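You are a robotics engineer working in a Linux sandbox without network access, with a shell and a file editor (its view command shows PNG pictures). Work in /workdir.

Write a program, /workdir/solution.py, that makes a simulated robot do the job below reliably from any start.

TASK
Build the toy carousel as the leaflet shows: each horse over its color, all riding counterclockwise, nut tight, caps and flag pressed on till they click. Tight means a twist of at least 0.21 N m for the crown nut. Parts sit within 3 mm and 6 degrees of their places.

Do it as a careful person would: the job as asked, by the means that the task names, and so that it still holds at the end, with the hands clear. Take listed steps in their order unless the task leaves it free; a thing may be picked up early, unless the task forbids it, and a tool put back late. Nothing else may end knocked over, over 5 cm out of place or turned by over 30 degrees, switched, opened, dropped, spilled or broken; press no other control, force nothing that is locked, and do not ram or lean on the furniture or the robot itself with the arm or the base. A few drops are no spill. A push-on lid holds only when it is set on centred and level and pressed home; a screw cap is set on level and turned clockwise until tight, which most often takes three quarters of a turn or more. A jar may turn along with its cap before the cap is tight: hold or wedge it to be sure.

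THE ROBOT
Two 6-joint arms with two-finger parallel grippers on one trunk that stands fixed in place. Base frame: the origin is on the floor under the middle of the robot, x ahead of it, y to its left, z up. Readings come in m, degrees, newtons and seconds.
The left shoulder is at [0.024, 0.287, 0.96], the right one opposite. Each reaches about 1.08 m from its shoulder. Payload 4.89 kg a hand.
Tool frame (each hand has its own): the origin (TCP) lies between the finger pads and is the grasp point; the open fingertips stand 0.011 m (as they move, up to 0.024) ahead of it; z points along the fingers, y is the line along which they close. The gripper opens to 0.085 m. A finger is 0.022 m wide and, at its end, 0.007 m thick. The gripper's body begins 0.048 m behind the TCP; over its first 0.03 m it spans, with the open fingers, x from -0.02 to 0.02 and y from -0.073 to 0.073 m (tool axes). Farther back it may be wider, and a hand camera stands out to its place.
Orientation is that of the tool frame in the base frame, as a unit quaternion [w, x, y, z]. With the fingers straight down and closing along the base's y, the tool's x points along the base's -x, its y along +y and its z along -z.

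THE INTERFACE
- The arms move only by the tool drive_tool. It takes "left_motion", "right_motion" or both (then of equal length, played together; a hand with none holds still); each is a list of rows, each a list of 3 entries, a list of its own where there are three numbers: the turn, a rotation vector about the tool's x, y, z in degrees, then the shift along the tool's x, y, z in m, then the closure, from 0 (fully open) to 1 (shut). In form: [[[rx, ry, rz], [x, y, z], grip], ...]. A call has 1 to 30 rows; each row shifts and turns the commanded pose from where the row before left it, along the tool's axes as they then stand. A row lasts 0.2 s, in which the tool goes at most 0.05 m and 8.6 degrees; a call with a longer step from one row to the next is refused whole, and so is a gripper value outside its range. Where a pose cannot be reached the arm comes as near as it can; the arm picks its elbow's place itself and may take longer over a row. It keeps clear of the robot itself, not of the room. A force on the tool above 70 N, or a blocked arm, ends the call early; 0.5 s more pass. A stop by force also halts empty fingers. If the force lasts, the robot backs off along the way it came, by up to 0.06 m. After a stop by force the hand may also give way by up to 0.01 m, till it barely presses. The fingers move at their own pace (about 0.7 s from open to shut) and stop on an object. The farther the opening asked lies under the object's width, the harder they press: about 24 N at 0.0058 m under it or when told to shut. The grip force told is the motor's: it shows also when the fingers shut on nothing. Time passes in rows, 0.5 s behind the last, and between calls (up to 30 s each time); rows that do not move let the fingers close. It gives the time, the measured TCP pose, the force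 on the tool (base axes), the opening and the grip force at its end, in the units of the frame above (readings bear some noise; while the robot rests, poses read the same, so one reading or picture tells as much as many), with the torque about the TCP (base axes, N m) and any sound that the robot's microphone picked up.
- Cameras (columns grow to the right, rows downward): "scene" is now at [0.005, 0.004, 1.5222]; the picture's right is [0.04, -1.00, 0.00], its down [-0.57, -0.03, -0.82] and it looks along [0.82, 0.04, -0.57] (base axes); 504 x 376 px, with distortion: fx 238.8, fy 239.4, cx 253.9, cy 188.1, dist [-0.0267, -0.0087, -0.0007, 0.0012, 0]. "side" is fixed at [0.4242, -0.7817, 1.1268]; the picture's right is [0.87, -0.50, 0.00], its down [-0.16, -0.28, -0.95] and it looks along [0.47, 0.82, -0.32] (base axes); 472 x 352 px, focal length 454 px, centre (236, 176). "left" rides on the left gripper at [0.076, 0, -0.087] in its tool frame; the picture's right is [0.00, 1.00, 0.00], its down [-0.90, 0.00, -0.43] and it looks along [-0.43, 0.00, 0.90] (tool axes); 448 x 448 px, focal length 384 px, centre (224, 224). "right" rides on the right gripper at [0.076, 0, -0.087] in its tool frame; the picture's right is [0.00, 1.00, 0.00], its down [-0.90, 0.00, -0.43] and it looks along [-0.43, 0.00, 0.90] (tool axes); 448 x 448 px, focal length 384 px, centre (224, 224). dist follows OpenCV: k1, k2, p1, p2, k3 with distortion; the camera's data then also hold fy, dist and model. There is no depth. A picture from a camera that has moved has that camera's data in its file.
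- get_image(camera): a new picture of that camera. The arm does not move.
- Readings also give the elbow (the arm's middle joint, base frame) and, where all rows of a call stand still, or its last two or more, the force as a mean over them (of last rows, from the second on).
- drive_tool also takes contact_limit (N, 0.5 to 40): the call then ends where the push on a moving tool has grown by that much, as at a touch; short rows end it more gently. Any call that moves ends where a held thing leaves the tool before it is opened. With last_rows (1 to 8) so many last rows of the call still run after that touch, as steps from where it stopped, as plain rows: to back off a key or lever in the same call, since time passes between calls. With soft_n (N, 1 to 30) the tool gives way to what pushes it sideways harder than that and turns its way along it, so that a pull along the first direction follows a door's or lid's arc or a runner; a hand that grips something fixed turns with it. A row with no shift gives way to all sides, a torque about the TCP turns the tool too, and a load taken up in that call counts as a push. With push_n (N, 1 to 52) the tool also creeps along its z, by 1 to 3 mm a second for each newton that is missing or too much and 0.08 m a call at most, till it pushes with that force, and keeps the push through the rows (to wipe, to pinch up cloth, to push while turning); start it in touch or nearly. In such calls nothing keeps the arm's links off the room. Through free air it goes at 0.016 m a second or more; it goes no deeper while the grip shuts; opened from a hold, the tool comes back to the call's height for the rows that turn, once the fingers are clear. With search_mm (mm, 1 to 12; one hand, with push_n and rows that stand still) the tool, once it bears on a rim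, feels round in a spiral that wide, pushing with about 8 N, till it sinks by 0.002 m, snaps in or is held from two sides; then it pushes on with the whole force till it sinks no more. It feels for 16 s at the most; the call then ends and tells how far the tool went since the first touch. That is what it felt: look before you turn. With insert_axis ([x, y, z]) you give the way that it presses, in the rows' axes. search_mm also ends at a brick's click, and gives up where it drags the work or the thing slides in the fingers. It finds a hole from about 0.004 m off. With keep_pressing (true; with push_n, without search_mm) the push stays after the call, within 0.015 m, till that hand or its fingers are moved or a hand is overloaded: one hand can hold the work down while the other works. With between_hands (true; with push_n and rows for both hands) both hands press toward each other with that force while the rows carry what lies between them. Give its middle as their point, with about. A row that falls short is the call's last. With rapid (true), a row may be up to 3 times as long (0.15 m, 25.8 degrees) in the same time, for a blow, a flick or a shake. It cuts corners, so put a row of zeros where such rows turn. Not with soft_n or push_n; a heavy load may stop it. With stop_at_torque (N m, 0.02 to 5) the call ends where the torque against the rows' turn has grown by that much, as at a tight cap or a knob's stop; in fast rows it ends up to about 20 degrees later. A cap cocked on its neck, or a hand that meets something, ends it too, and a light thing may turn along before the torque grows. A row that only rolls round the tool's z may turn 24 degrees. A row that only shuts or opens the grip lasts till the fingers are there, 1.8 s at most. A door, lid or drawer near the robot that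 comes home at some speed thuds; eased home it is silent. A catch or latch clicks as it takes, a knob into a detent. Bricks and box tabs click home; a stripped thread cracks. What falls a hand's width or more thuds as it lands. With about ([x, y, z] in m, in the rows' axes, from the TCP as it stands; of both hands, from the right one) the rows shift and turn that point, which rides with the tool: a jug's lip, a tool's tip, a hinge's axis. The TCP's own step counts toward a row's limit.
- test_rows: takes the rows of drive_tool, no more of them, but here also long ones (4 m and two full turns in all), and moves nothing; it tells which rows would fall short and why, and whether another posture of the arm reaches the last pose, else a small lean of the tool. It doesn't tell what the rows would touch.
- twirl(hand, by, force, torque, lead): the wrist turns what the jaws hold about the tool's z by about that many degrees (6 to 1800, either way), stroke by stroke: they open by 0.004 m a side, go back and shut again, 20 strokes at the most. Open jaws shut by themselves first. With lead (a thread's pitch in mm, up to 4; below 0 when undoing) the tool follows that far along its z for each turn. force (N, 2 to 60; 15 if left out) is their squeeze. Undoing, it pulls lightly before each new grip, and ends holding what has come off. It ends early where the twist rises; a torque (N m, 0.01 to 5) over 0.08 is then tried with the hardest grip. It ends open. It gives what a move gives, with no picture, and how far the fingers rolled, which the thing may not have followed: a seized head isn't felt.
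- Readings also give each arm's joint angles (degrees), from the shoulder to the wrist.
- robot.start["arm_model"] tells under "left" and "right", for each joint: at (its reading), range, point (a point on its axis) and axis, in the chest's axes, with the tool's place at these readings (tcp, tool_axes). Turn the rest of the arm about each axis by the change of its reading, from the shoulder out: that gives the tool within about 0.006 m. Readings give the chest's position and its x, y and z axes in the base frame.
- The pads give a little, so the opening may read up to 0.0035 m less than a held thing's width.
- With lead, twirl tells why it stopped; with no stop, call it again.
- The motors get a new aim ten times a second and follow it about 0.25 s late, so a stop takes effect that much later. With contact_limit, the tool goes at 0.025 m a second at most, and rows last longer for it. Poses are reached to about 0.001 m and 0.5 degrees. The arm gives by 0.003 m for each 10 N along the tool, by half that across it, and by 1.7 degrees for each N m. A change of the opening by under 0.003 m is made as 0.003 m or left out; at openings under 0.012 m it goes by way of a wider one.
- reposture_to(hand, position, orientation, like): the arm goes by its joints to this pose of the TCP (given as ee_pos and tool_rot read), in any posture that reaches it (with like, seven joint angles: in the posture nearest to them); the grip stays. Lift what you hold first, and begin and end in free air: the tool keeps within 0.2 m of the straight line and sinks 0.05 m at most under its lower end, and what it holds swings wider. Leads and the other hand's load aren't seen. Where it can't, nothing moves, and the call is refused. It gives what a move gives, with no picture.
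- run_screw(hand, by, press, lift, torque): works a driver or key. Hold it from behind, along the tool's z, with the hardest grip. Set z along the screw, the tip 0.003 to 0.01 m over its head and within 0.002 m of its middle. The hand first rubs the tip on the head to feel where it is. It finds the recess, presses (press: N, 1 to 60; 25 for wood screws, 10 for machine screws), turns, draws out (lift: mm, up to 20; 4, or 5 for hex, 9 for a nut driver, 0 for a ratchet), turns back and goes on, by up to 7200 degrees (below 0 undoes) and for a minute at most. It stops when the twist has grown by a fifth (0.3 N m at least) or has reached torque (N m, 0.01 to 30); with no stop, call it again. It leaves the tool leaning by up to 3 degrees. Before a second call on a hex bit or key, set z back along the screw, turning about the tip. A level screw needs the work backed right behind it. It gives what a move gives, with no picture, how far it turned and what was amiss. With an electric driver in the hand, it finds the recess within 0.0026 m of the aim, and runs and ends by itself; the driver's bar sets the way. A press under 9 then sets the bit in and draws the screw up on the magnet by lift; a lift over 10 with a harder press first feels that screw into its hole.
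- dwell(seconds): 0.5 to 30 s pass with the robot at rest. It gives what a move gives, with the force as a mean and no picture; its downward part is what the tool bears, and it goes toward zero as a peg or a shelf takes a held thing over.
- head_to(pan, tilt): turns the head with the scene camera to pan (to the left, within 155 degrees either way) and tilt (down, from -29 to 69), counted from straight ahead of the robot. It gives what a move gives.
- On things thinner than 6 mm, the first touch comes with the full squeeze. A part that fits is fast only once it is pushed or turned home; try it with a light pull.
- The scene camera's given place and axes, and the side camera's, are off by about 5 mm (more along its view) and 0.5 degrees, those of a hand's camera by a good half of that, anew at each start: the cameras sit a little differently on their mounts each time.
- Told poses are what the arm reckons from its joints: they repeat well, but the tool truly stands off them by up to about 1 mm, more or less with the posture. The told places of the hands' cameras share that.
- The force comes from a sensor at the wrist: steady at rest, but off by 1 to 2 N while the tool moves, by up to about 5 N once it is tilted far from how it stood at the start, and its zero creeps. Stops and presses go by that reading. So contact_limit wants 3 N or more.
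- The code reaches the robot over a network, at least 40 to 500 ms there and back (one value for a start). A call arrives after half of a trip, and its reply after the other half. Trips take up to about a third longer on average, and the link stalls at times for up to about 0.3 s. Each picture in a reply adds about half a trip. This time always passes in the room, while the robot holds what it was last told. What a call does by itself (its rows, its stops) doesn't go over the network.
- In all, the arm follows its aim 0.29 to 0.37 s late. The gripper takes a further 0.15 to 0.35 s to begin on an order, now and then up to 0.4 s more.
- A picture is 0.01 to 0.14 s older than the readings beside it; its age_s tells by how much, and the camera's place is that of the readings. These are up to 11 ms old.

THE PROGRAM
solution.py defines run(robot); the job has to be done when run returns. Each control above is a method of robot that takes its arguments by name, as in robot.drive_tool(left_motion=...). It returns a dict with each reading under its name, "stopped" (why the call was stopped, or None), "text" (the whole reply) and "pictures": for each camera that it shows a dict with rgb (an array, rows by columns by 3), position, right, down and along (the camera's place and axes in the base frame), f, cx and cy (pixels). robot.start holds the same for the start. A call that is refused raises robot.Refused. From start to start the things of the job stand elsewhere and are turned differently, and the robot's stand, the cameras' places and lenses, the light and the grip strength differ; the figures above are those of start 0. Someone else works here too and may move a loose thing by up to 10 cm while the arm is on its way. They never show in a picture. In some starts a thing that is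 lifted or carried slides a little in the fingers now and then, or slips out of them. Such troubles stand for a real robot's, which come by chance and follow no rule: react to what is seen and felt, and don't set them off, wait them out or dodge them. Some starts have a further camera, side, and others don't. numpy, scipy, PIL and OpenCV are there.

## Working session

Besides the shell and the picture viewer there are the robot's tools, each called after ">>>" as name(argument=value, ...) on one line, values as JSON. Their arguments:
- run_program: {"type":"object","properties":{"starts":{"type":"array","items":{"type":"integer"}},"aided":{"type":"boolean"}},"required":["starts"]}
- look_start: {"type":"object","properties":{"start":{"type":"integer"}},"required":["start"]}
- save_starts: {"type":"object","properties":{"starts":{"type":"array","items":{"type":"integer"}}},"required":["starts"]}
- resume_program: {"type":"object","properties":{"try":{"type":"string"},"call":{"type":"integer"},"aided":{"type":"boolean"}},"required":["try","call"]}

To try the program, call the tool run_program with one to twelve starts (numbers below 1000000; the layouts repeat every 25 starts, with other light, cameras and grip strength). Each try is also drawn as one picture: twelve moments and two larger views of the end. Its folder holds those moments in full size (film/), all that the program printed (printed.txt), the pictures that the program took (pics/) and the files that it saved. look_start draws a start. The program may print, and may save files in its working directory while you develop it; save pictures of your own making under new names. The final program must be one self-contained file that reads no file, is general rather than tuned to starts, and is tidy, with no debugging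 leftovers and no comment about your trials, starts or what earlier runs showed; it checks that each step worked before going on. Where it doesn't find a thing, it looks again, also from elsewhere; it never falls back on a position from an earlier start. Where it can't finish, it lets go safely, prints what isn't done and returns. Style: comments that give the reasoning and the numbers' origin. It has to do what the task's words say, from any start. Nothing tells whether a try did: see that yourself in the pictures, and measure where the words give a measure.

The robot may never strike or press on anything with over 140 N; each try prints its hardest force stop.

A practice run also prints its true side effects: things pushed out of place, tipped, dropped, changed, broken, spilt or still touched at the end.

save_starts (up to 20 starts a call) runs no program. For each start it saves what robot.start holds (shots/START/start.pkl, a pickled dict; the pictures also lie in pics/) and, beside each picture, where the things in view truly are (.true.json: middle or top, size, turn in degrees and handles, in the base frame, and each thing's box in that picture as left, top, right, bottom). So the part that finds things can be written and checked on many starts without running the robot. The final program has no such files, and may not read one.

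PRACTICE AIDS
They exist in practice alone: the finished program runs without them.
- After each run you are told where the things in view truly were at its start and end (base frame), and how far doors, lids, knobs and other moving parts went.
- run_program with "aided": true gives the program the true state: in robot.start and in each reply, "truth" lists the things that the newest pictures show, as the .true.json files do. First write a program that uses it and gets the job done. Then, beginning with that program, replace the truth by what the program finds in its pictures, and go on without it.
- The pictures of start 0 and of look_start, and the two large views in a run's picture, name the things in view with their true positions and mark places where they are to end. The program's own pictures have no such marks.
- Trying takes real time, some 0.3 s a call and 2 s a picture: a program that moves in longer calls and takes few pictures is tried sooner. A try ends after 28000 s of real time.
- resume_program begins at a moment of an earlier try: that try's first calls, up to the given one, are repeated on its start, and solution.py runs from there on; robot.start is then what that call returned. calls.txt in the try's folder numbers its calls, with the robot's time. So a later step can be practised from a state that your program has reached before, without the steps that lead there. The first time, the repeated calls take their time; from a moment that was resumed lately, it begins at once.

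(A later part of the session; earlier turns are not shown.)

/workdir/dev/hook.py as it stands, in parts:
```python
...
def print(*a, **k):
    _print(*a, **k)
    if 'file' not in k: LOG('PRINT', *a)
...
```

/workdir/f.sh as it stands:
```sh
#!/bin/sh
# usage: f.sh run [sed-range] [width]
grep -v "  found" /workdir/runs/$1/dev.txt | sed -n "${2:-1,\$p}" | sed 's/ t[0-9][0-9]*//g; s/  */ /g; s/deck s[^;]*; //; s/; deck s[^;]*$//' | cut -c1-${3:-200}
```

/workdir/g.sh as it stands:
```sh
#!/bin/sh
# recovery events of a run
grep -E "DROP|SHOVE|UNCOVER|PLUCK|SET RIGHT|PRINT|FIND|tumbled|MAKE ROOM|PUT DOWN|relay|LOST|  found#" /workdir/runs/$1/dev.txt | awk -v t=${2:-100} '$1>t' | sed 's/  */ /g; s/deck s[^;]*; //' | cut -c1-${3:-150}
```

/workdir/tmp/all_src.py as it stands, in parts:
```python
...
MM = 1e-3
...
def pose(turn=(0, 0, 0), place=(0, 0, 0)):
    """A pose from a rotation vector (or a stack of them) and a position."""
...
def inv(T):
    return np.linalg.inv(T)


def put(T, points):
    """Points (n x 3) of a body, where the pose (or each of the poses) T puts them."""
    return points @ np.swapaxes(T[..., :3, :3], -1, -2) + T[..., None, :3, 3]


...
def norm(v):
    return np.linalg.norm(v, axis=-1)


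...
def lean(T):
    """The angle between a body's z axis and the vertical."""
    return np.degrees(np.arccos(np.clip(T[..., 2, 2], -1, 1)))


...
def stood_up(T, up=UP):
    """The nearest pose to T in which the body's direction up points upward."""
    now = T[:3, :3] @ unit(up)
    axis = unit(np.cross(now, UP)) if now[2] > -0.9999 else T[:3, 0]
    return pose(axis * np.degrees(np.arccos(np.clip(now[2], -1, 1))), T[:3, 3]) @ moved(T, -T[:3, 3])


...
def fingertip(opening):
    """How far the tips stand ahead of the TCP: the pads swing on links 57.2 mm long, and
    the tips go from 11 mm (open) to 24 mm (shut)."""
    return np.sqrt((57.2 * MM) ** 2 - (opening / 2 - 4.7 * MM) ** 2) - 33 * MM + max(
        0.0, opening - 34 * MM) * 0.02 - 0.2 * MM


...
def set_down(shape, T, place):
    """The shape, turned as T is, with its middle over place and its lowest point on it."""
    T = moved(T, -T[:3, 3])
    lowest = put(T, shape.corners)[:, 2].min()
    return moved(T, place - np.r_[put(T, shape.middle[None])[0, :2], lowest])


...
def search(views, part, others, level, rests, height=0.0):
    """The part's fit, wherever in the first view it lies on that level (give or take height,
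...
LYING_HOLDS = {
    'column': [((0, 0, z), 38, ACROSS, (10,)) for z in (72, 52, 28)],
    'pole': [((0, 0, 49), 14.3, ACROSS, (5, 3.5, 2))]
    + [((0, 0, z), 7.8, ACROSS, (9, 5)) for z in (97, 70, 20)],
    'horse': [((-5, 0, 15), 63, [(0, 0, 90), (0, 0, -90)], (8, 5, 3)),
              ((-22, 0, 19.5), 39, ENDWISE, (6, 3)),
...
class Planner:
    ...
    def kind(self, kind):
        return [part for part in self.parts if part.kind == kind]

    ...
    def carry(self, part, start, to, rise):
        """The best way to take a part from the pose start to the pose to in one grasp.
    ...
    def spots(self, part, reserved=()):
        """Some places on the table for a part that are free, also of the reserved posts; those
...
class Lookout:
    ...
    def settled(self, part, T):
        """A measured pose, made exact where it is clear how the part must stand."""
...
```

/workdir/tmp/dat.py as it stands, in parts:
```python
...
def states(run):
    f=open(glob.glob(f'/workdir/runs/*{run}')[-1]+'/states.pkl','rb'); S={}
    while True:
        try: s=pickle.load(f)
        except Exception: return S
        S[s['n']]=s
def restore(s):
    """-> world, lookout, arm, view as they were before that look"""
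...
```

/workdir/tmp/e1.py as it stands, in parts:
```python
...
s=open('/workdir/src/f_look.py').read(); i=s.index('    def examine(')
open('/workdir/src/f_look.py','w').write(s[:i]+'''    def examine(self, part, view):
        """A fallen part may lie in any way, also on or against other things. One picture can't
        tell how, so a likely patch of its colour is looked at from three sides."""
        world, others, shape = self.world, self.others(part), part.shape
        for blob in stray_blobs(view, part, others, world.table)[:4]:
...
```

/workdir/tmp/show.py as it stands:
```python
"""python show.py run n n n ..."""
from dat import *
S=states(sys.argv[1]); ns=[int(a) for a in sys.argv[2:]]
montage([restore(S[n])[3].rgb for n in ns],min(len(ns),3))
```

View /workdir/runs/022_start62/film.png

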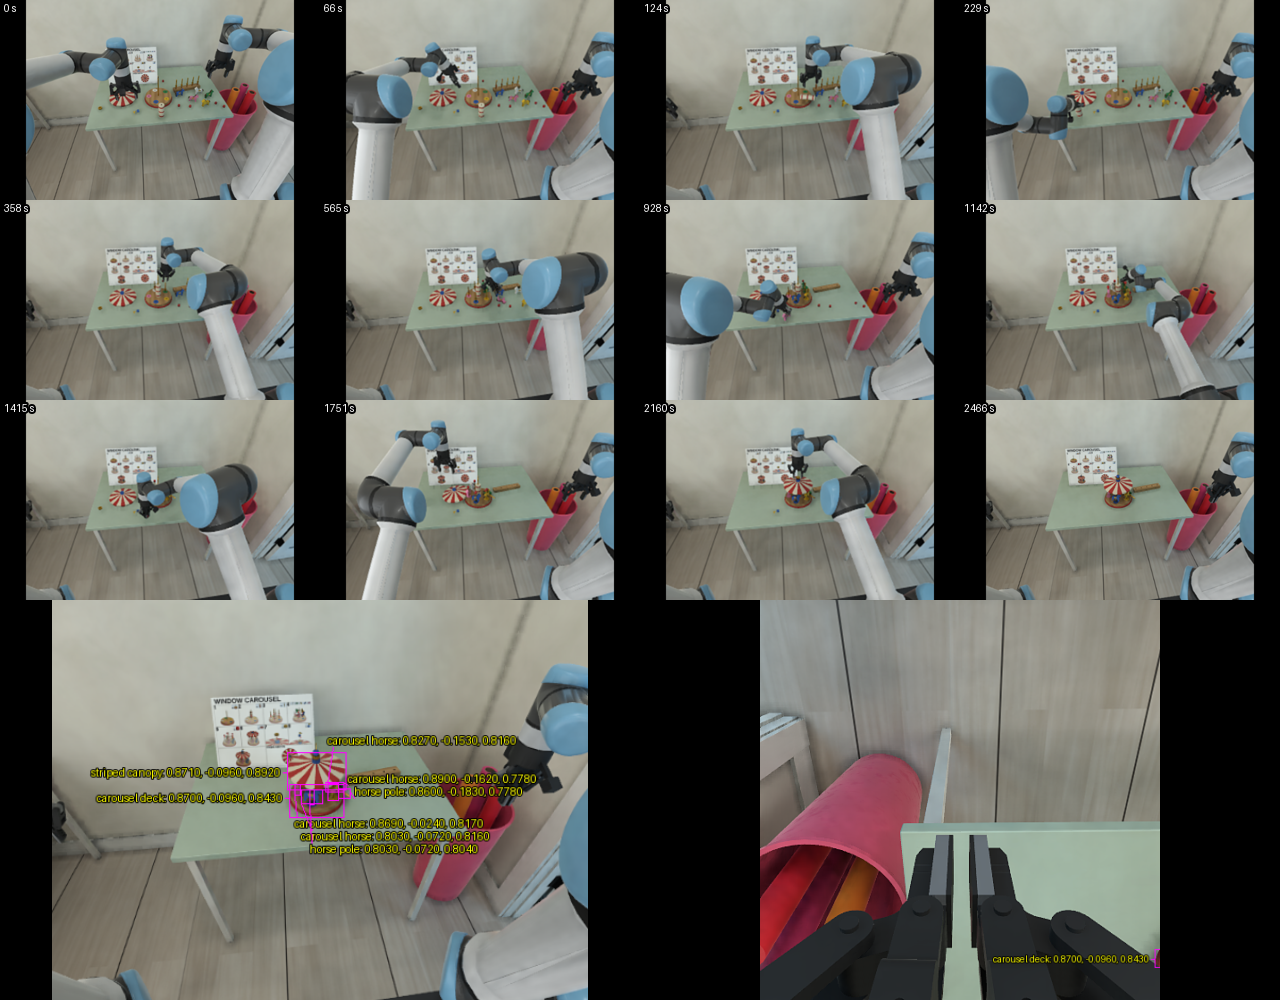

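```bash
cd /workdir; awk '$1>790 && $1<900' runs/022_start60/dev.txt | sed 's/  */ /g; s/deck s[^;]*; //' | cut -c1-260; echo; awk '$1>1100 && $1<1225' runs/022_start64/dev.txt | sed 's/  */ /g; s/deck s[^;]*; //' | cut -c1-220; echo; ./g.sh 022_start61 100 170 | head -48; cd tmp; OMP_NUM_THREADS=1 python show.py 022_start60 72 73 75
```

```text
 791.5 tumbled#71 3 s0.62 a0.42 g0.55 h1.00 [696.5 157. 749. ] l90 27s
 791.5 found#71 yellow horse [696.5 157. 748.9] lean 90 E[ 1.2 -0.5 1.1] t90 y-0
 791.5 PLAN yellow horse yellow left cost 16.2 relay tilt 52/38 8.4s
 828.1 look#72 l c281 0.6s yellow horse s0.55 h0.87 n206 d[0.2 0.5 0. ] l89.6 E[1.4 0.1 1.1] t90 y-0
 832.2 touch z 776.4 F [-5.4 -0.7 1.8]
 832.2 PRINT Trouble: the fingers met something on their way down
 832.2 PLAN yellow horse yellow left cost 16.2 relay tilt 52/38 8.4s
 842.4 look#73 l c285 2.3s yellow horse s0.15 h0.87 n224 d[0. 0. 0.] l89.6 E[-8.6 8.1 1.1] t90 y-4 LOST
 842.4 PRINT Trouble: the yellow horse is not where it was
 842.4 FIND yellow horse
 851.0 found#74 yellow horse [708.2 147.1 748.9] lean 90 E[ 1.2 -0.7 1.1] t90 y-0
 851.0 look#74 l c289 1.0s deck s1.00 h0.82 n150 d[-0.1 -0.5 -0.1] l0.0 E[ 0.6 -0.2 0.9] t0 y0
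 851.0 PLAN yellow horse yellow left cost 16.3 relay tilt 52/38 7.8s
 864.7 look#75 l c292 0.6s yellow horse s0.67 h0.88 n220 d[0.1 0.3 0. ] l89.6 E[ 1.3 -0.4 1.1] t90 y-0
 868.3 touch z 785.4 F [-5.5 -1.1 2. ]
 868.3 PRINT Trouble: the fingers met something on their way down
 868.3 PLAN yellow horse yellow left cost 16.3 relay tilt 52/38 8.1s
 877.8 look#76 l c296 0.6s yellow horse s0.73 h0.89 n209 d[0.2 0. 0. ] l89.6 E[1.5 0.6 1.1] t90 y0
 882.0 touch z 776.6 F [-5.4 -0.9 1.6]
 882.0 PRINT Trouble: the fingers met something on their way down
 882.0 PLAN yellow horse yellow left cost 16.3 relay tilt 52/38 7.9s
 891.7 look#77 l c300 0.6s yellow horse s0.87 h0.87 n212 d[1.2 2. 0. ] l89.6 E[0.8 0.6 1.1] t90 y1
 896.3 touch z 766.3 F [-5.3 -1.2 3.6]
 896.3 PRINT Trouble: the fingers met something on their way down
 896.3 PLAN yellow horse yellow left cost 16.2 relay tilt 52/38 7.9s

1103.1 look#98 l c391 0.7s pink horse s0.97 h1.00 n112 d[-0.7 1.3 0.3] l1.1 E[-0.9 -0.1 0.4] t1 y0
1103.1 PLAN blue horse blue right cost 16.6 relay tilt 52/38 7.2s
1122.3 look#99 r c395 0.6s blue horse s0.94 h0.93 n247 d[-0.2 -0. -2.1] l89.7 E[-1.1 0.2 -1.4] t90 y0
1129.5 picked w62.8
1129.5 PUT DOWN blue horse [650.3 89.6 740.6]
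1131.7 | 399 drive_tool stopped in row 5 (right hand): the held thing left the tool; the commanded pose is now the measured one
1131.7 PRINT Trouble: the blue horse slipped out of the fingers
1136.1 FIND blue horse
1144.3 look#100 r c405 0.4s deck s1.00 h0.89 n174 d[-0.1 0.1 -0.2] l0.0 E[-0.9 0.8 -1.5] t0 y-0
1163.7 tumbled#103 3 s0.96 a0.70 g0.86 h1.00 [750.1 -62.4 746.6] l90 26s
1163.7 found#103 blue horse [750.1 -62.4 746.7] lean 90 E[ 0.2 0.1 -1.4] t90 y-0
1163.7 PLAN blue horse blue right cost 17.0 relay tilt 45/45 5.1s
1198.4 look#104 r c414 0.5s blue horse s0.92 h0.95 n256 d[-0.3 -0. 0. ] l90.2 E[-0.1 0. -1.4] t90 y-0
1205.7 picked w61.6
1205.7 PUT DOWN blue horse [650.4 89.7 739.2]
1214.5 | 419 drive_tool stopped in row 15 (right hand): the held thing left the tool; the commanded pose is now the measured one
1214.5 PRINT Trouble: the blue horse slipped out of the fingers
1217.2 | 420 dwell heard: thud, thud
1219.0 FIND blue horse

 114.7 found#22 canopy [820.4 228.3 740.9] lean 0 E[ 1.4 -0.7 0.6] t0
 114.7 found#22 column [631.7 181. 740.9] lean 0 E[ 0.7 -1. 1.4] t0
 114.7 found#22 flag [647.3 372.1 750.1] lean 89 
 135.6 DROP column row 9 of 14 [790.1 36.2 914.4]
 135.6 PRINT Trouble: dropped on purpose
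 140.2 FIND column
 160.5 tumbled#27 3 s0.06 a0.04 g0.14 h1.00 [545.6 -22.1 746. ] l74 7s
 178.5 tumbled#29 3 s0.15 a0.09 g0.23 h1.00 [1024.9 78.6 805.4] l76 7s
 208.4 tumbled#32 3 s0.96 a0.70 g0.98 h1.00 [868.1 -52.9 787.4] l90 8s
 208.4 found#32 column [868.1 -52.9 787.4] lean 90 E[ 0.7 -0. -1.7] t90
 208.4 PLAN column None left cost 12.7 relay tilt 53/37 1.4s
 239.8 PUT DOWN column [650. 140. 740.9]
 337.1 DROP pole@green row 8 of 16 [ 944.2 -305.3 873.3]
 337.1 PRINT Trouble: dropped on purpose
 341.5 FIND pole@green
 347.4 found#40 blue horse [ 853.5 -178.2 738.3] lean 0 E[ 0.7 0.4 -1.1] t0 y0
 364.0 tumbled#43 3 s0.96 a0.61 g0.88 h1.00 [ 911.1 -356.1 746.3] l91 5s
 364.0 found#43 pole@green [ 911.1 -356.1 746.5] lean 91 E[ 0.4 0.1 -1.6] t90
 504.6 PLAN pole pink right cost 19.5 relay tilt 1/0 10.8s
 531.5 PUT DOWN pole [612.2 101.1 745.4]
 551.6 FIND pole@pink
 578.7 tumbled#61 3 s0.98 a0.61 g0.93 h1.00 [613. 101. 749.4] l90 5s
 578.7 found#61 pole@pink [613. 101. 748.5] lean 90 E[1.3 0.4 1.1] t91
 644.7 PRINT Trouble: the green horse does not get to its place as it is held
 644.7 PUT DOWN green horse [ 640.4 -119.7 738.3]
 661.8 FIND green horse
 689.9 tumbled#70 3 s0.99 a0.77 g0.91 h1.00 [ 640.4 -120.6 739. ] l0 30s
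 689.9 found#70 green horse [ 640.4 -120.6 738.3] lean 0 E[-0. -0.9 -1.1] t0 y0
 965.3 DROP pink horse row 5 of 11 [ 752.4 -166.6 813.9]
 965.3 PRINT Trouble: dropped on purpose
 970.0 FIND pink horse
 998.9 tumbled#89 3 s0.97 a0.66 g0.82 h1.00 [ 762.3 -179.5 738.7] l0 32s
 998.9 found#89 pink horse [ 762.3 -179.5 738.3] lean 0 E[ 0.4 0. -1.1] t0 y0
1205.1 DROP cap@white row 10 of 19 [791.1 -47.5 953. ]
1205.1 PRINT Trouble: dropped on purpose
1209.5 FIND cap@white
1235.9 tumbled#105 3 s0.89 a0.61 g1.00 h1.00 [744.3 -60.5 776.6] l90 5s
1235.9 found#105 cap@white [744.3 -60.5 776.6] lean 90 E[-113.7 -79.5 -80.4] t0
1335.9 SHOVE cap@white None
1335.9 MAKE ROOM cap@white None 0s
1335.9 PLUCK False
1335.9 PRINT Trouble: no way was found to bring a cap to its place
1335.9 FIND cap@white
1367.3 tumbled#117 3 s0.87 a0.57 g1.00 h1.00 [743.9 -60.7 777. ] l90 3s
1367.3 found#117 cap@white [743.9 -60.7 777. ] lean 90 E[-30. 28.6 -80. ] t0
1367.3 SHOVE cap@white None
1367.3 MAKE ROOM cap@white None 0s
1367.3 PLUCK False
```

View /workdir/tmp/a.png

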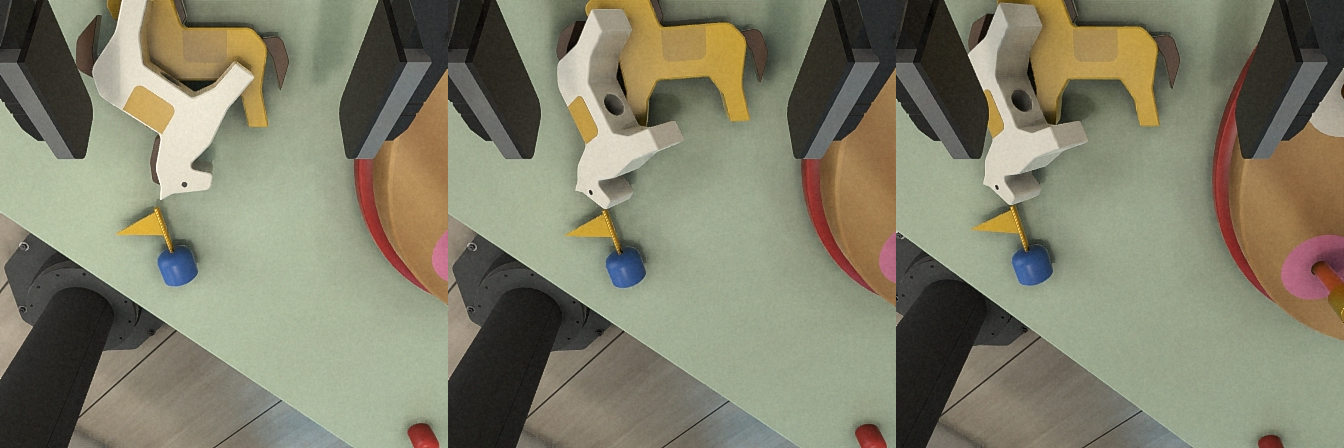

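```bash
cd /workdir; cat dev/resume.py; ls dev; grep -H "look#" runs/01[4-9]_*/dev.txt runs/02[02]*/dev.txt | python3 -c "
import sys,re,collections
D=collections.defaultdict(list);N=collections.Counter()
for l in sys.stdin:
    m=re.search(r'\*([a-z @]+) s([\d.]+) h([\d.]+) n(\d+) d\[(.*?)\] l([\d.]+)',l)
    if m:
        r=l.split('/')[1]; d=[float(x) for x in m.group(5).split()]; N[r]+=1
        if sum(x*x for x in d)**.5>3: D[r].append(m.group(1)+str(d))
for r in N: 
    if D[r]: print(r,N[r],D[r])
"; grep -H -E "slipped|left the tool" runs/01[4-9]_*/dev.txt runs/02*/dev.txt | grep -v "|" | sed 's/runs.//; s/.dev.txt://; s/PRINT Trouble: the//; s/slipped out of the fingers//' | awk '{printf "%s; ", $0}'
```

```text
# ---- DEV: go on from a saved state ----
def _load_states(run):
    f = open(f'/workdir/runs/{run}/states.pkl', 'rb'); S = {}
    while True:
        try: s = pickle.load(f)
        except Exception: return S
        S[s['n']] = s
_run2 = run
def run(robot):
    name, n = open('/workdir/dev/resume.txt').read().split(); n = int(n); S = _load_states(name)
    first = pickle.load(open(f'/workdir/shots/{int(name.split("start")[1]) % 25}/start.pkl', 'rb'))
    robot.start.setdefault('arm_model', first['arm_model'])
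    if 'left_ee_pos' not in robot.start: robot.start.update({k: v for k, v in robot.dwell(seconds=0.5).items() if k != 'pictures'})
    def survey(self):
        w = self.world; s = S[n + 1]; w.table = s['table']
        for arm in w.arms: arm.eye.__dict__.update([S[k] for k in S if k <= n and S[k]['arm'] == arm.name][-1]['eye'])
        for p, d in zip(w.parts, s['parts']):
            p.__dict__.update(d); p.on = None if d['on'] is None else w.parts[d['on']]
        w.bare[(w.cells[..., 0] > 0.6) & (w.cells[..., 0] < 1.0) & (abs(w.cells[..., 1]) < 0.45)] = True
    Lookout.survey = survey
    for step in ('true_up', 'bring_near'):
        def guard(self, kind, f=getattr(Job, step)): return True if self.world.canopy.on else f(self, kind)
        setattr(Job, step, guard)
    _run2(robot)
deckmove.py
drops.py
e1.py
e2.py
e3.py
e4.py
e5.py
e6.py
e7.py
exp1.py
hook.py
resume.py
resume.txt
xlib.py
014_start28 57 ['flag[1.8, -0.5, -3.1]', 'flag[1.5, -0.5, -3.4]', 'flag[1.9, -0.5, -3.2]']
017_start37 9 ['white horse[2.2, -0.3, 4.5]']
017_start39 48 ['cap@green[-4.4, -0.1, 5.1]', 'cap@green[3.4, -0.1, -5.4]', 'cap@green[-3.5, 0.0, 5.6]', 'cap@green[3.7, -0.2, -5.7]', 'cap@green[-3.7, 0.2, 5.6]', 'cap@green[3.5, 0.0, -5.7]', 'cap@green[-3.2, 0.0, 4.9]', 'cap@green[3.5, -0.2, -5.8]']
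018_start44 18 ['yellow horse[-1.9, 1.8, 1.5]']
018_start45 26 ['flag[1.3, -0.6, -2.7]']
018_start46 25 ['pink horse[6.5, 0.4, 13.0]', 'flag[-0.3, -0.6, -3.0]']
020_start52 22 ['yellow horse[6.7, -0.9, 13.6]']
020_start54 26 ['canopy[1.0, 0.2, 3.8]']
020_start56 19 ['pink horse[0.3, -0.3, 5.4]']
022_start61 18 ['column[-7.3, 0.1, -5.5]']
022_start64 9 ['green horse[9.9, 0.3, 14.7]']
016_start26 516.4  green horse ; 016_start30 100.3  column ; 016_start31 100.2  column ; 018_start45 857.2  white horse ; 018_start481547.2 PRINT Trouble: stopped in row 4 (right hand): the held thing left the tool; the commanded pose is now the measured one; 020_start54 448.2  pink horse ; 020_start54 524.9  green horse ; 020_start54 684.4  green horse ; 020_start54 762.0  green horse ; 020_start57 113.3  column ; 021_start57 663.2  cap ; 021_start574828.4  cap ; 022_start632019.5 PRINT Trouble: stopped in row 4 (right hand): the held thing left the tool; the commanded pose is now the measured one; 022_start64 873.8  pink horse ; 022_start641131.7  blue horse ; 022_start641214.5  blue horse ; 
```

```bash
cd /workdir/tmp; cat > w3.py <<'E'
from dat import *
from matplotlib.path import Path
S=states('020_start54'); w,lo,arm,v=restore(S[62])
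w.bare[:]=(w.cells[...,0]>0.56)&(w.cells[...,0]<1.1)&(abs(w.cells[...,1])<0.55)
h=[p for p in w.kind('horse') if p.colour=='green'][0]; h.pose=lo.settled(h,h.pose)
for zp in (15,22,24,26,28,30):
  for depths in ((8,5,3),):
    LYING_HOLDS['horse'][0]=((-5,0,zp),63,[(0,0,90),(0,0,-90)],depths)
    m=w.carry(h,h.pose,set_down(h.shape,stood_up(h.pose),w.spots(h)[0]),0.03)
    if not m: print(zp,None); continue
    G=inv(m.grasp); t=fingertip(63*MM); c=put(G,np.array([[x*MM,0,t-d*MM] for x,d in((-11,0),(11,0),(11,37),(-11,37))]))/MM
    up=np.sign(h.pose[2,1]); yz=np.c_[c[:,1]*up+7.85,c[:,2]]; P=Path(yz)
    cov=lambda z,a,b:[round(y,1) for y in np.arange(a,b,0.1) if P.contains_point((y,z))] or [0]
    zs=[z for z in np.arange(-10,60,0.1) if P.contains_point((15.7,z))]
    print(zp,'cost %.1f tilt %.0f/%.0f'%(m.cost,180-lean(h.pose@G),180-lean(m.to@G)),'corner',yz[yz[:,0].argmin()],'top-flank z %.1f..%.1f'%(zs[0],zs[-1]),'chest y',cov(32.3,0,15.7)[0],'tail y',cov(26.4,4.4,11.3)[0])
E
OMP_NUM_THREADS=1 python w3.py; ./../f.sh 022_start63 '3,$p' 200 | awk '$1>1560' | grep -v "down\|push" | head -70
```

```text
1560.3 look#142 l c627 0.3s canopy s0.93 h0.63 n92 d[-0. -1.9 0.1] l0.2 E[ 0.2 -1.2 0.9]
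1560.3 PLAN nut None right cost 4.4 tilt 8/8 0.8s
1574.9 look#143 r c631 0.2s nut s0.99 h1.00 n81 d[-0.5 1.1 -1. ] l0.0
1581.6 picked w28.0
1585.8 look#144 r c636 0.3s *nut s0.93 h0.89 n86 d[0.2 1. 0.2] l0.5 ; canopy s0.92 h0.79 n107 d[ 0.5 2. -0.7] l0.2 E[ 0.7 0.7 -0.8]
1585.8 rod [-0.2 -0.1 0. ]
1598.6 look#145 r c642 0.3s canopy s0.92 h0.77 n103 d[0.1 0.3 0.2] l0.2 E[ 0.8 1. -0.5] ; nut s0.97 h1.00 n77 d[-0.1 0.3 1.4] l0.0
1598.6 TIGHTEN nut
1602.7 look#146 r c645 0.4s canopy s0.96 h0.85 n109 d[-0.1 -0.2 -0.2] l0.2 E[ 0.7 0.8 -0.8] ; nut s0.93 h1.00 n79 d[-0.3 -0.2 0.2] l0.0
1602.7 rod [0. 0. 0.]
1661.8 | 648 twirl fingers rolled: 720.0 / strokes: 6
1664.7 look#147 r c651 0.3s canopy s0.96 h0.82 n102 d[-0.2 0.2 0.3] l0.2 E[ 0.5 1. -0.4] ; nut s0.93 h1.00 n73 d[-0.2 0.2 -0.1] l0.0
1664.7 TIGHTEN nut
1667.0 look#148 r c653 0.4s canopy s0.96 h0.83 n105 d[ 0.2 -0.2 -0.2] l0.2 E[ 0.6 0.9 -0.6] ; nut s0.93 h1.00 n76 d[ 0.1 -0.2 -0.2] l0.0
1667.0 rod [0. 0. 0.]
1726.1 | 656 twirl fingers rolled: 720.0 / strokes: 6
1728.8 look#149 r c659 0.4s canopy s0.95 h0.83 n106 d[ 0. -0. -0.1] l0.2 E[ 0.7 0.8 -0.7] ; nut s0.93 h1.00 n70 d[ 0.1 -0.1 -1.2] l0.0
1728.8 TIGHTEN nut
1731.0 look#150 r c661 0.4s canopy s0.94 h0.81 n105 d[-0.3 -0. 0.1] l0.2 E[ 0.3 0.8 -0.5] ; nut s0.91 h1.00 n72 d[-0.2 -0. -0. ] l0.0
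1731.0 rod [0. 0. 0.]
1789.3 | 664 twirl fingers rolled: 720.0 / strokes: 6
1792.0 look#151 r c667 0.4s canopy s0.94 h0.83 n105 d[ 0.4 0.3 -0.2] l0.2 E[ 0.7 1. -0.7] ; nut s0.92 h1.00 n68 d[ 0.5 0.2 -0.7] l0.0
1792.0 TIGHTEN nut
1794.2 look#152 r c669 0.3s canopy s0.95 h0.83 n105 d[-0.2 -0.1 0.1] l0.2 E[ 0.5 0.9 -0.6] ; nut s0.87 h1.00 n72 d[-0.2 -0.1 0.2] l0.0
1794.2 rod [0. 0. 0.]
1812.7 | 672 twirl fingers rolled: 8.0 / strokes: 2 / stopped: the twist at the wrist rose to the torque asked for
1815.4 look#153 r c675 0.4s canopy s0.97 h0.83 n104 d[ 0.2 -0. -0.1] l0.2 E[ 0.6 0.9 -0.7] ; nut s0.87 h1.00 n69 d[ 0.3 0. -0.3] l0.0
1815.4 PLAN flag None left cost 12.9 relay tilt 52/37 6.0s
1832.2 look#154 l c679 0.2s flag s0.96 h1.00 n156 d[-0.2 -0.1 1.7] l89.5
1838.7 picked w18.4
1838.7 PUT DOWN flag [653.7 5.1 742.9]
1845.0 look#155 l c684 0.2s *flag s0.75 h0.94 n123 d[0.4 0.2 0.2] l0.7
1851.2 touch z 766.7 F [-1.2 0.2 2.9]
1854.6 PLAN flag None right cost 1.5 tilt 8/8 0.4s
1866.0 look#156 r c692 0.2s flag s0.98 h1.00 n130 d[ 0.2 2. -1. ] l0.2
1872.6 picked w20.0
1876.3 | 696 drive_tool heard: thud
1876.3 DROP flag row 9 of 13 [788.3 -12.4 913.3]
1876.3 PRINT Trouble: dropped on purpose
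1880.3 FIND flag
1885.0 look#157 r c701 0.2s canopy s0.98 h0.68 n59 d[ 0.2 -0.1 0.8] l0.2 E[0.8 0.8 0.2]
1910.9 tumbled#160 3 s0.95 a0.64 g0.92 h1.00 [636.5 40.5 750.6] l90 11s
1910.9 PLAN flag None left cost 13.5 relay tilt 53/37 7.1s
1935.0 look#161 l c712 0.2s flag s0.98 h1.00 n115 d[-0.4 -0.4 1. ] l90.2
1941.8 picked w18.4
1941.8 PUT DOWN flag [660.5 -8.1 742.9]
1948.2 look#162 l c717 0.2s *flag s0.77 h0.88 n127 d[-1.1 0.2 -0.4] l1.4
1954.4 touch z 766.8 F [-0.2 1. 3.3]
1957.6 PLAN flag None right cost 1.7 tilt 8/8 0.5s
1969.3 look#163 r c725 0.2s flag s0.94 h1.00 n128 d[-1.1 1. -1. ] l0.1
1976.3 picked w20.0
1983.3 look#164 r c730 0.4s *flag s0.91 h0.92 n150 d[ 0.4 0.9 -0.2] l0.8 ; canopy s0.96 h0.76 n93 d[ 0.1 -0.2 -0.6] l0.2 E[ 0.9 0.6 -0.4]
1983.3 rod [0. 0. 0.]
1993.1 look#165 r c735 0.3s canopy s0.97 h0.77 n102 d[-0.2 -0.3 -0.3] l0.2 E[ 0.8 0.3 -0.7] ; flag s0.96 h1.00 n130 d[-0.3 -0. -0.4] l0.0
1993.1 PRESS flag
2002.1 look#166 r c739 0.3s canopy s0.97 h0.81 n105 d[-1.5 0.7 0.4] l0.2 E[-0.8 1. -0.4] ; flag s0.94 h1.00 n120 d[-1.5 -0.2 0.4] l0.0
2007.1 touch z 976.3 F [0.5 0.3 2.1]
2017.8 | 747 drive_tool heard: snap
2019.5 | 748 drive_tool stopped in row 4 (right hand): the held thing left the tool; the commanded pose is now the measured one
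2019.5 PRINT Trouble: stopped in row 4 (right hand): the held thing left the tool; the commanded pose is now the measured one
2024.5 END cpu 264Traceback (most recent call last):
  File "/workdir/tmp/w3.py", line 2, in <module>
    from matplotlib.path import Path
ModuleNotFoundError: No module named 'matplotlib'
```

```bash
cd /workdir/tmp; sed -i 's/^from matplotlib.path import Path/class Path:\n    def __init__(s,p): s.p=np.float32(p)\n    def contains_point(s,q): return cv2.pointPolygonTest(s.p,(float(q[0]),float(q[1])),False)>0/' w3.py; OMP_NUM_THREADS=1 python w3.py; cat > w4.py <<'E'
from dat import *
S=states('022_start63'); last=None
for n,s in S.items():
    for a in s['truth'] or []:
        if a['name']=='carousel horse' and norm(np.array(a['centre'][:2])-(0.857,-0.149))<0.02:
            k=(a['yaw'],a['tilt'])
            if k!=last: print(n,s['t'],a['centre'],k); last=k
E
OMP_NUM_THREADS=1 python w4.py; cd ..;  ./g.sh 022_start63 1000 170; grep -E "TRUE UP|PLAN canopy" runs/022_start63/dev.txt; ./f.sh 022_start63 '3,$p' 330 | awk '$1>1440 && $1<1562'
```

```text
15 cost 10.3 tilt 53/38 corner [ 0.84 14.08] top-flank z 2.7..33.4 chest y 14.9 tail y 10.3
22 cost 10.6 tilt 45/45 corner [ 0.78 22.  ] top-flank z 7.1..36.9 chest y 11.1 tail y 5.2
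24 cost 10.6 tilt 38/53 corner [ 0.84 24.92] top-flank z 8.6..36.3 chest y 10.5 tail y 4.4
26 cost 11.3 tilt 38/53 corner [ 0.84 26.92] top-flank z 10.6..38.3 chest y 7.9 tail y 4.4
28 cost 12.0 tilt 38/53 corner [ 0.84 28.92] top-flank z 12.6..40.3 chest y 5.3 tail y 4.4
30 cost 12.7 tilt 38/53 corner [ 0.84 30.92] top-flank z 14.6..42.3 chest y 2.7 tail y 4.4
79 764.1 [0.854, -0.143, 0.894] (-6.0, 0)
102 1070.6 [0.855, -0.144, 0.816] (-7.0, 0)
145 1598.6 [0.855, -0.144, 0.816] (-6.0, 0)
147 1664.7 [0.855, -0.144, 0.816] (-7.0, 0)
1086.1 DROP cap@white row 9 of 18 [ 932.4 -104.9 916.6]
1086.1 PRINT Trouble: dropped on purpose
1090.3 FIND cap@white
1100.2 tumbled#105 2 s0.99 a0.73 g0.95 h1.00 [1023.6 -183.2 749. ] l92 2s
1100.2 found#105 cap@white [1023.6 -183.2 749.6] lean 92 E[ 85.9 -82.2 -108.7] t2
1100.2 PLAN cap white left cost 16.0 relay tilt 13/15 11.7s
1131.6 PUT DOWN cap [658.1 8. 749.1]
1145.7 FIND cap@white
1176.8 tumbled#111 3 s0.96 a0.68 g0.94 h1.00 [657.8 7.8 750.2] l92 3s
1176.8 found#111 cap@white [657.8 7.8 749.5] lean 92 E[-0.4 -0.2 1.2] t90
1176.8 PLAN cap white right cost 15.6 relay tilt 54/38 9.3s
1206.9 PUT DOWN cap [660. 0. 742.9]
1267.9 PLAN cap pink right cost 17.3 relay tilt 33/33 6.7s
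1293.9 PUT DOWN cap [661.2 -8.2 750.1]
1311.3 FIND cap@pink
1339.1 tumbled#123 3 s1.00 a0.75 g0.94 h1.00 [660.9 -9.2 749.6] l89 3s
1339.1 found#123 cap@pink [660.9 -9.2 748.9] lean 89 E[-167.3 9. -108.1] t0
1339.1 PLAN cap pink left cost 15.2 relay tilt 52/38 2.4s
1360.1 PUT DOWN cap [660. 0. 742.9]
1451.1 SET RIGHT yellow horse
1480.4 DROP canopy row 5 of 18 [888.3 207.1 825.5]
1480.4 PRINT Trouble: dropped on purpose
1484.3 FIND canopy
1501.1 tumbled#138 3 s0.96 a0.63 g0.92 h1.00 [870.8 236.1 742.4] l0 5s
1501.1 found#138 canopy [870.8 236.1 741.3] lean 0 E[0.8 0.1 1. ] t0
1815.4 PLAN flag None left cost 12.9 relay tilt 52/37 6.0s
1838.7 PUT DOWN flag [653.7 5.1 742.9]
1876.3 DROP flag row 9 of 13 [788.3 -12.4 913.3]
1876.3 PRINT Trouble: dropped on purpose
1880.3 FIND flag
1910.9 tumbled#160 3 s0.95 a0.64 g0.92 h1.00 [636.5 40.5 750.6] l90 11s
1910.9 found#160 flag [636.5 40.5 749.8] lean 90 
1910.9 PLAN flag None left cost 13.5 relay tilt 53/37 7.1s
1941.8 PUT DOWN flag [660.5 -8.1 742.9]
2019.5 PRINT Trouble: stopped in row 4 (right hand): the held thing left the tool; the commanded pose is now the measured one
1451.1 TRUE UP False
1458.1 TRUE UP True
1458.1 PLAN canopy None left cost 1.5  tilt 22/23 0.3s
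1515.0 TRUE UP True
1515.0 PLAN canopy None left cost 1.5  tilt 22/23 0.3s
1451.1 look#132 r c585 0.6s yellow horse s0.87 h0.99 n200 d[ 0.6 -0.4 0.2] l0.3 E[0.1 0.6 1.1] y0
1451.1 SET RIGHT yellow horse
1451.1 TRUE UP False
1458.1 look#133 r c589 1.5s yellow horse s0.95 h1.00 n125 d[ 0.4 -0.2 -0.2] l0.4 E[0.5 0.4 0.8] y-0 ; green horse s0.91 h0.98 n120 d[ 0.6 -0.2 -0.2] l0.7 E[0.9 1.3 0.6] y-0 ; blue horse s0.94 h0.99 n146 d[ 0.2 -0.2 -0.2] l0.4 E[0.5 0.9 0.7] y0 ; white horse s0.88 h0.79 n122 d[ 0.5 -0.2 -0.2] l0.1 E[0.6 1.7 0.5] y-0 ; pink horse 
1458.1 TRUE UP True
1458.1 PLAN canopy None left cost 1.5 tilt 22/23 0.3s
1470.2 look#134 l c593 0.2s canopy s1.00 h0.68 n116 d[-0.2 -1. 1. ] l0.0 E[ 1.3 -0.1 1. ]
1477.5 picked w30.0
1480.4 DROP canopy row 5 of 18 [888.3 207.1 825.5]
1480.4 PRINT Trouble: dropped on purpose
1484.3 FIND canopy
1488.3 look#135 l c602 0.4s deck s1.00 h0.20 n41 d[-0.1 -0.6 0.3] l0.2 E[0.2 0.7 1.4] y-0
1501.1 tumbled#138 3 s0.96 a0.63 g0.92 h1.00 [870.8 236.1 742.4] l0 5s
1515.0 look#139 r c611 1.5s yellow horse s0.96 h0.99 n123 d[ 0.3 0.7 -1.3] l0.3 E[0.8 0.6 0.9] y-1 ; green horse s0.91 h0.98 n121 d[ 0.4 0.7 -1.3] l0.7 E[1.2 1.4 0.7] y-0 ; blue horse s0.92 h0.99 n147 d[ 0.2 0.8 -1.3] l0.4 E[0.7 1. 0.8] y0 ; white horse s0.86 h0.78 n123 d[ 0.4 0.8 -1.3] l0.2 E[0.9 1.9 0.5] y-0 ; pink horse s0.86
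1515.0 TRUE UP True
1515.0 PLAN canopy None left cost 1.5 tilt 22/23 0.3s
1528.2 look#140 l c615 0.2s canopy s1.00 h0.68 n117 d[ 0.5 -0.3 1. ] l0.0 E[ 1.3 -0.2 1. ]
1535.5 picked w30.0
1540.5 look#141 l c620 0.4s *canopy s0.70 h0.47 n69 d[-0. 0.4 -0.1] l0.2 E[-0.2 -0.5 1.3] 
1547.4 down4 free h 63.0 xy-entry [ 1.3 -1.5] xy-seat [ 1.3 -1.5] F [-0.4 0.9 -0.6]
1556.1 down10 free h 0.3 xy-entry [ 0.2 -1.8] xy-seat [ 0.2 -1.8] F [ 0.3 -5. 4.2]
1560.3 look#142 l c627 0.3s canopy s0.93 h0.63 n92 d[-0. -1.9 0.1] l0.2 E[ 0.2 -1.2 0.9]
1560.3 PLAN nut None right cost 4.4 tilt 8/8 0.8s
```

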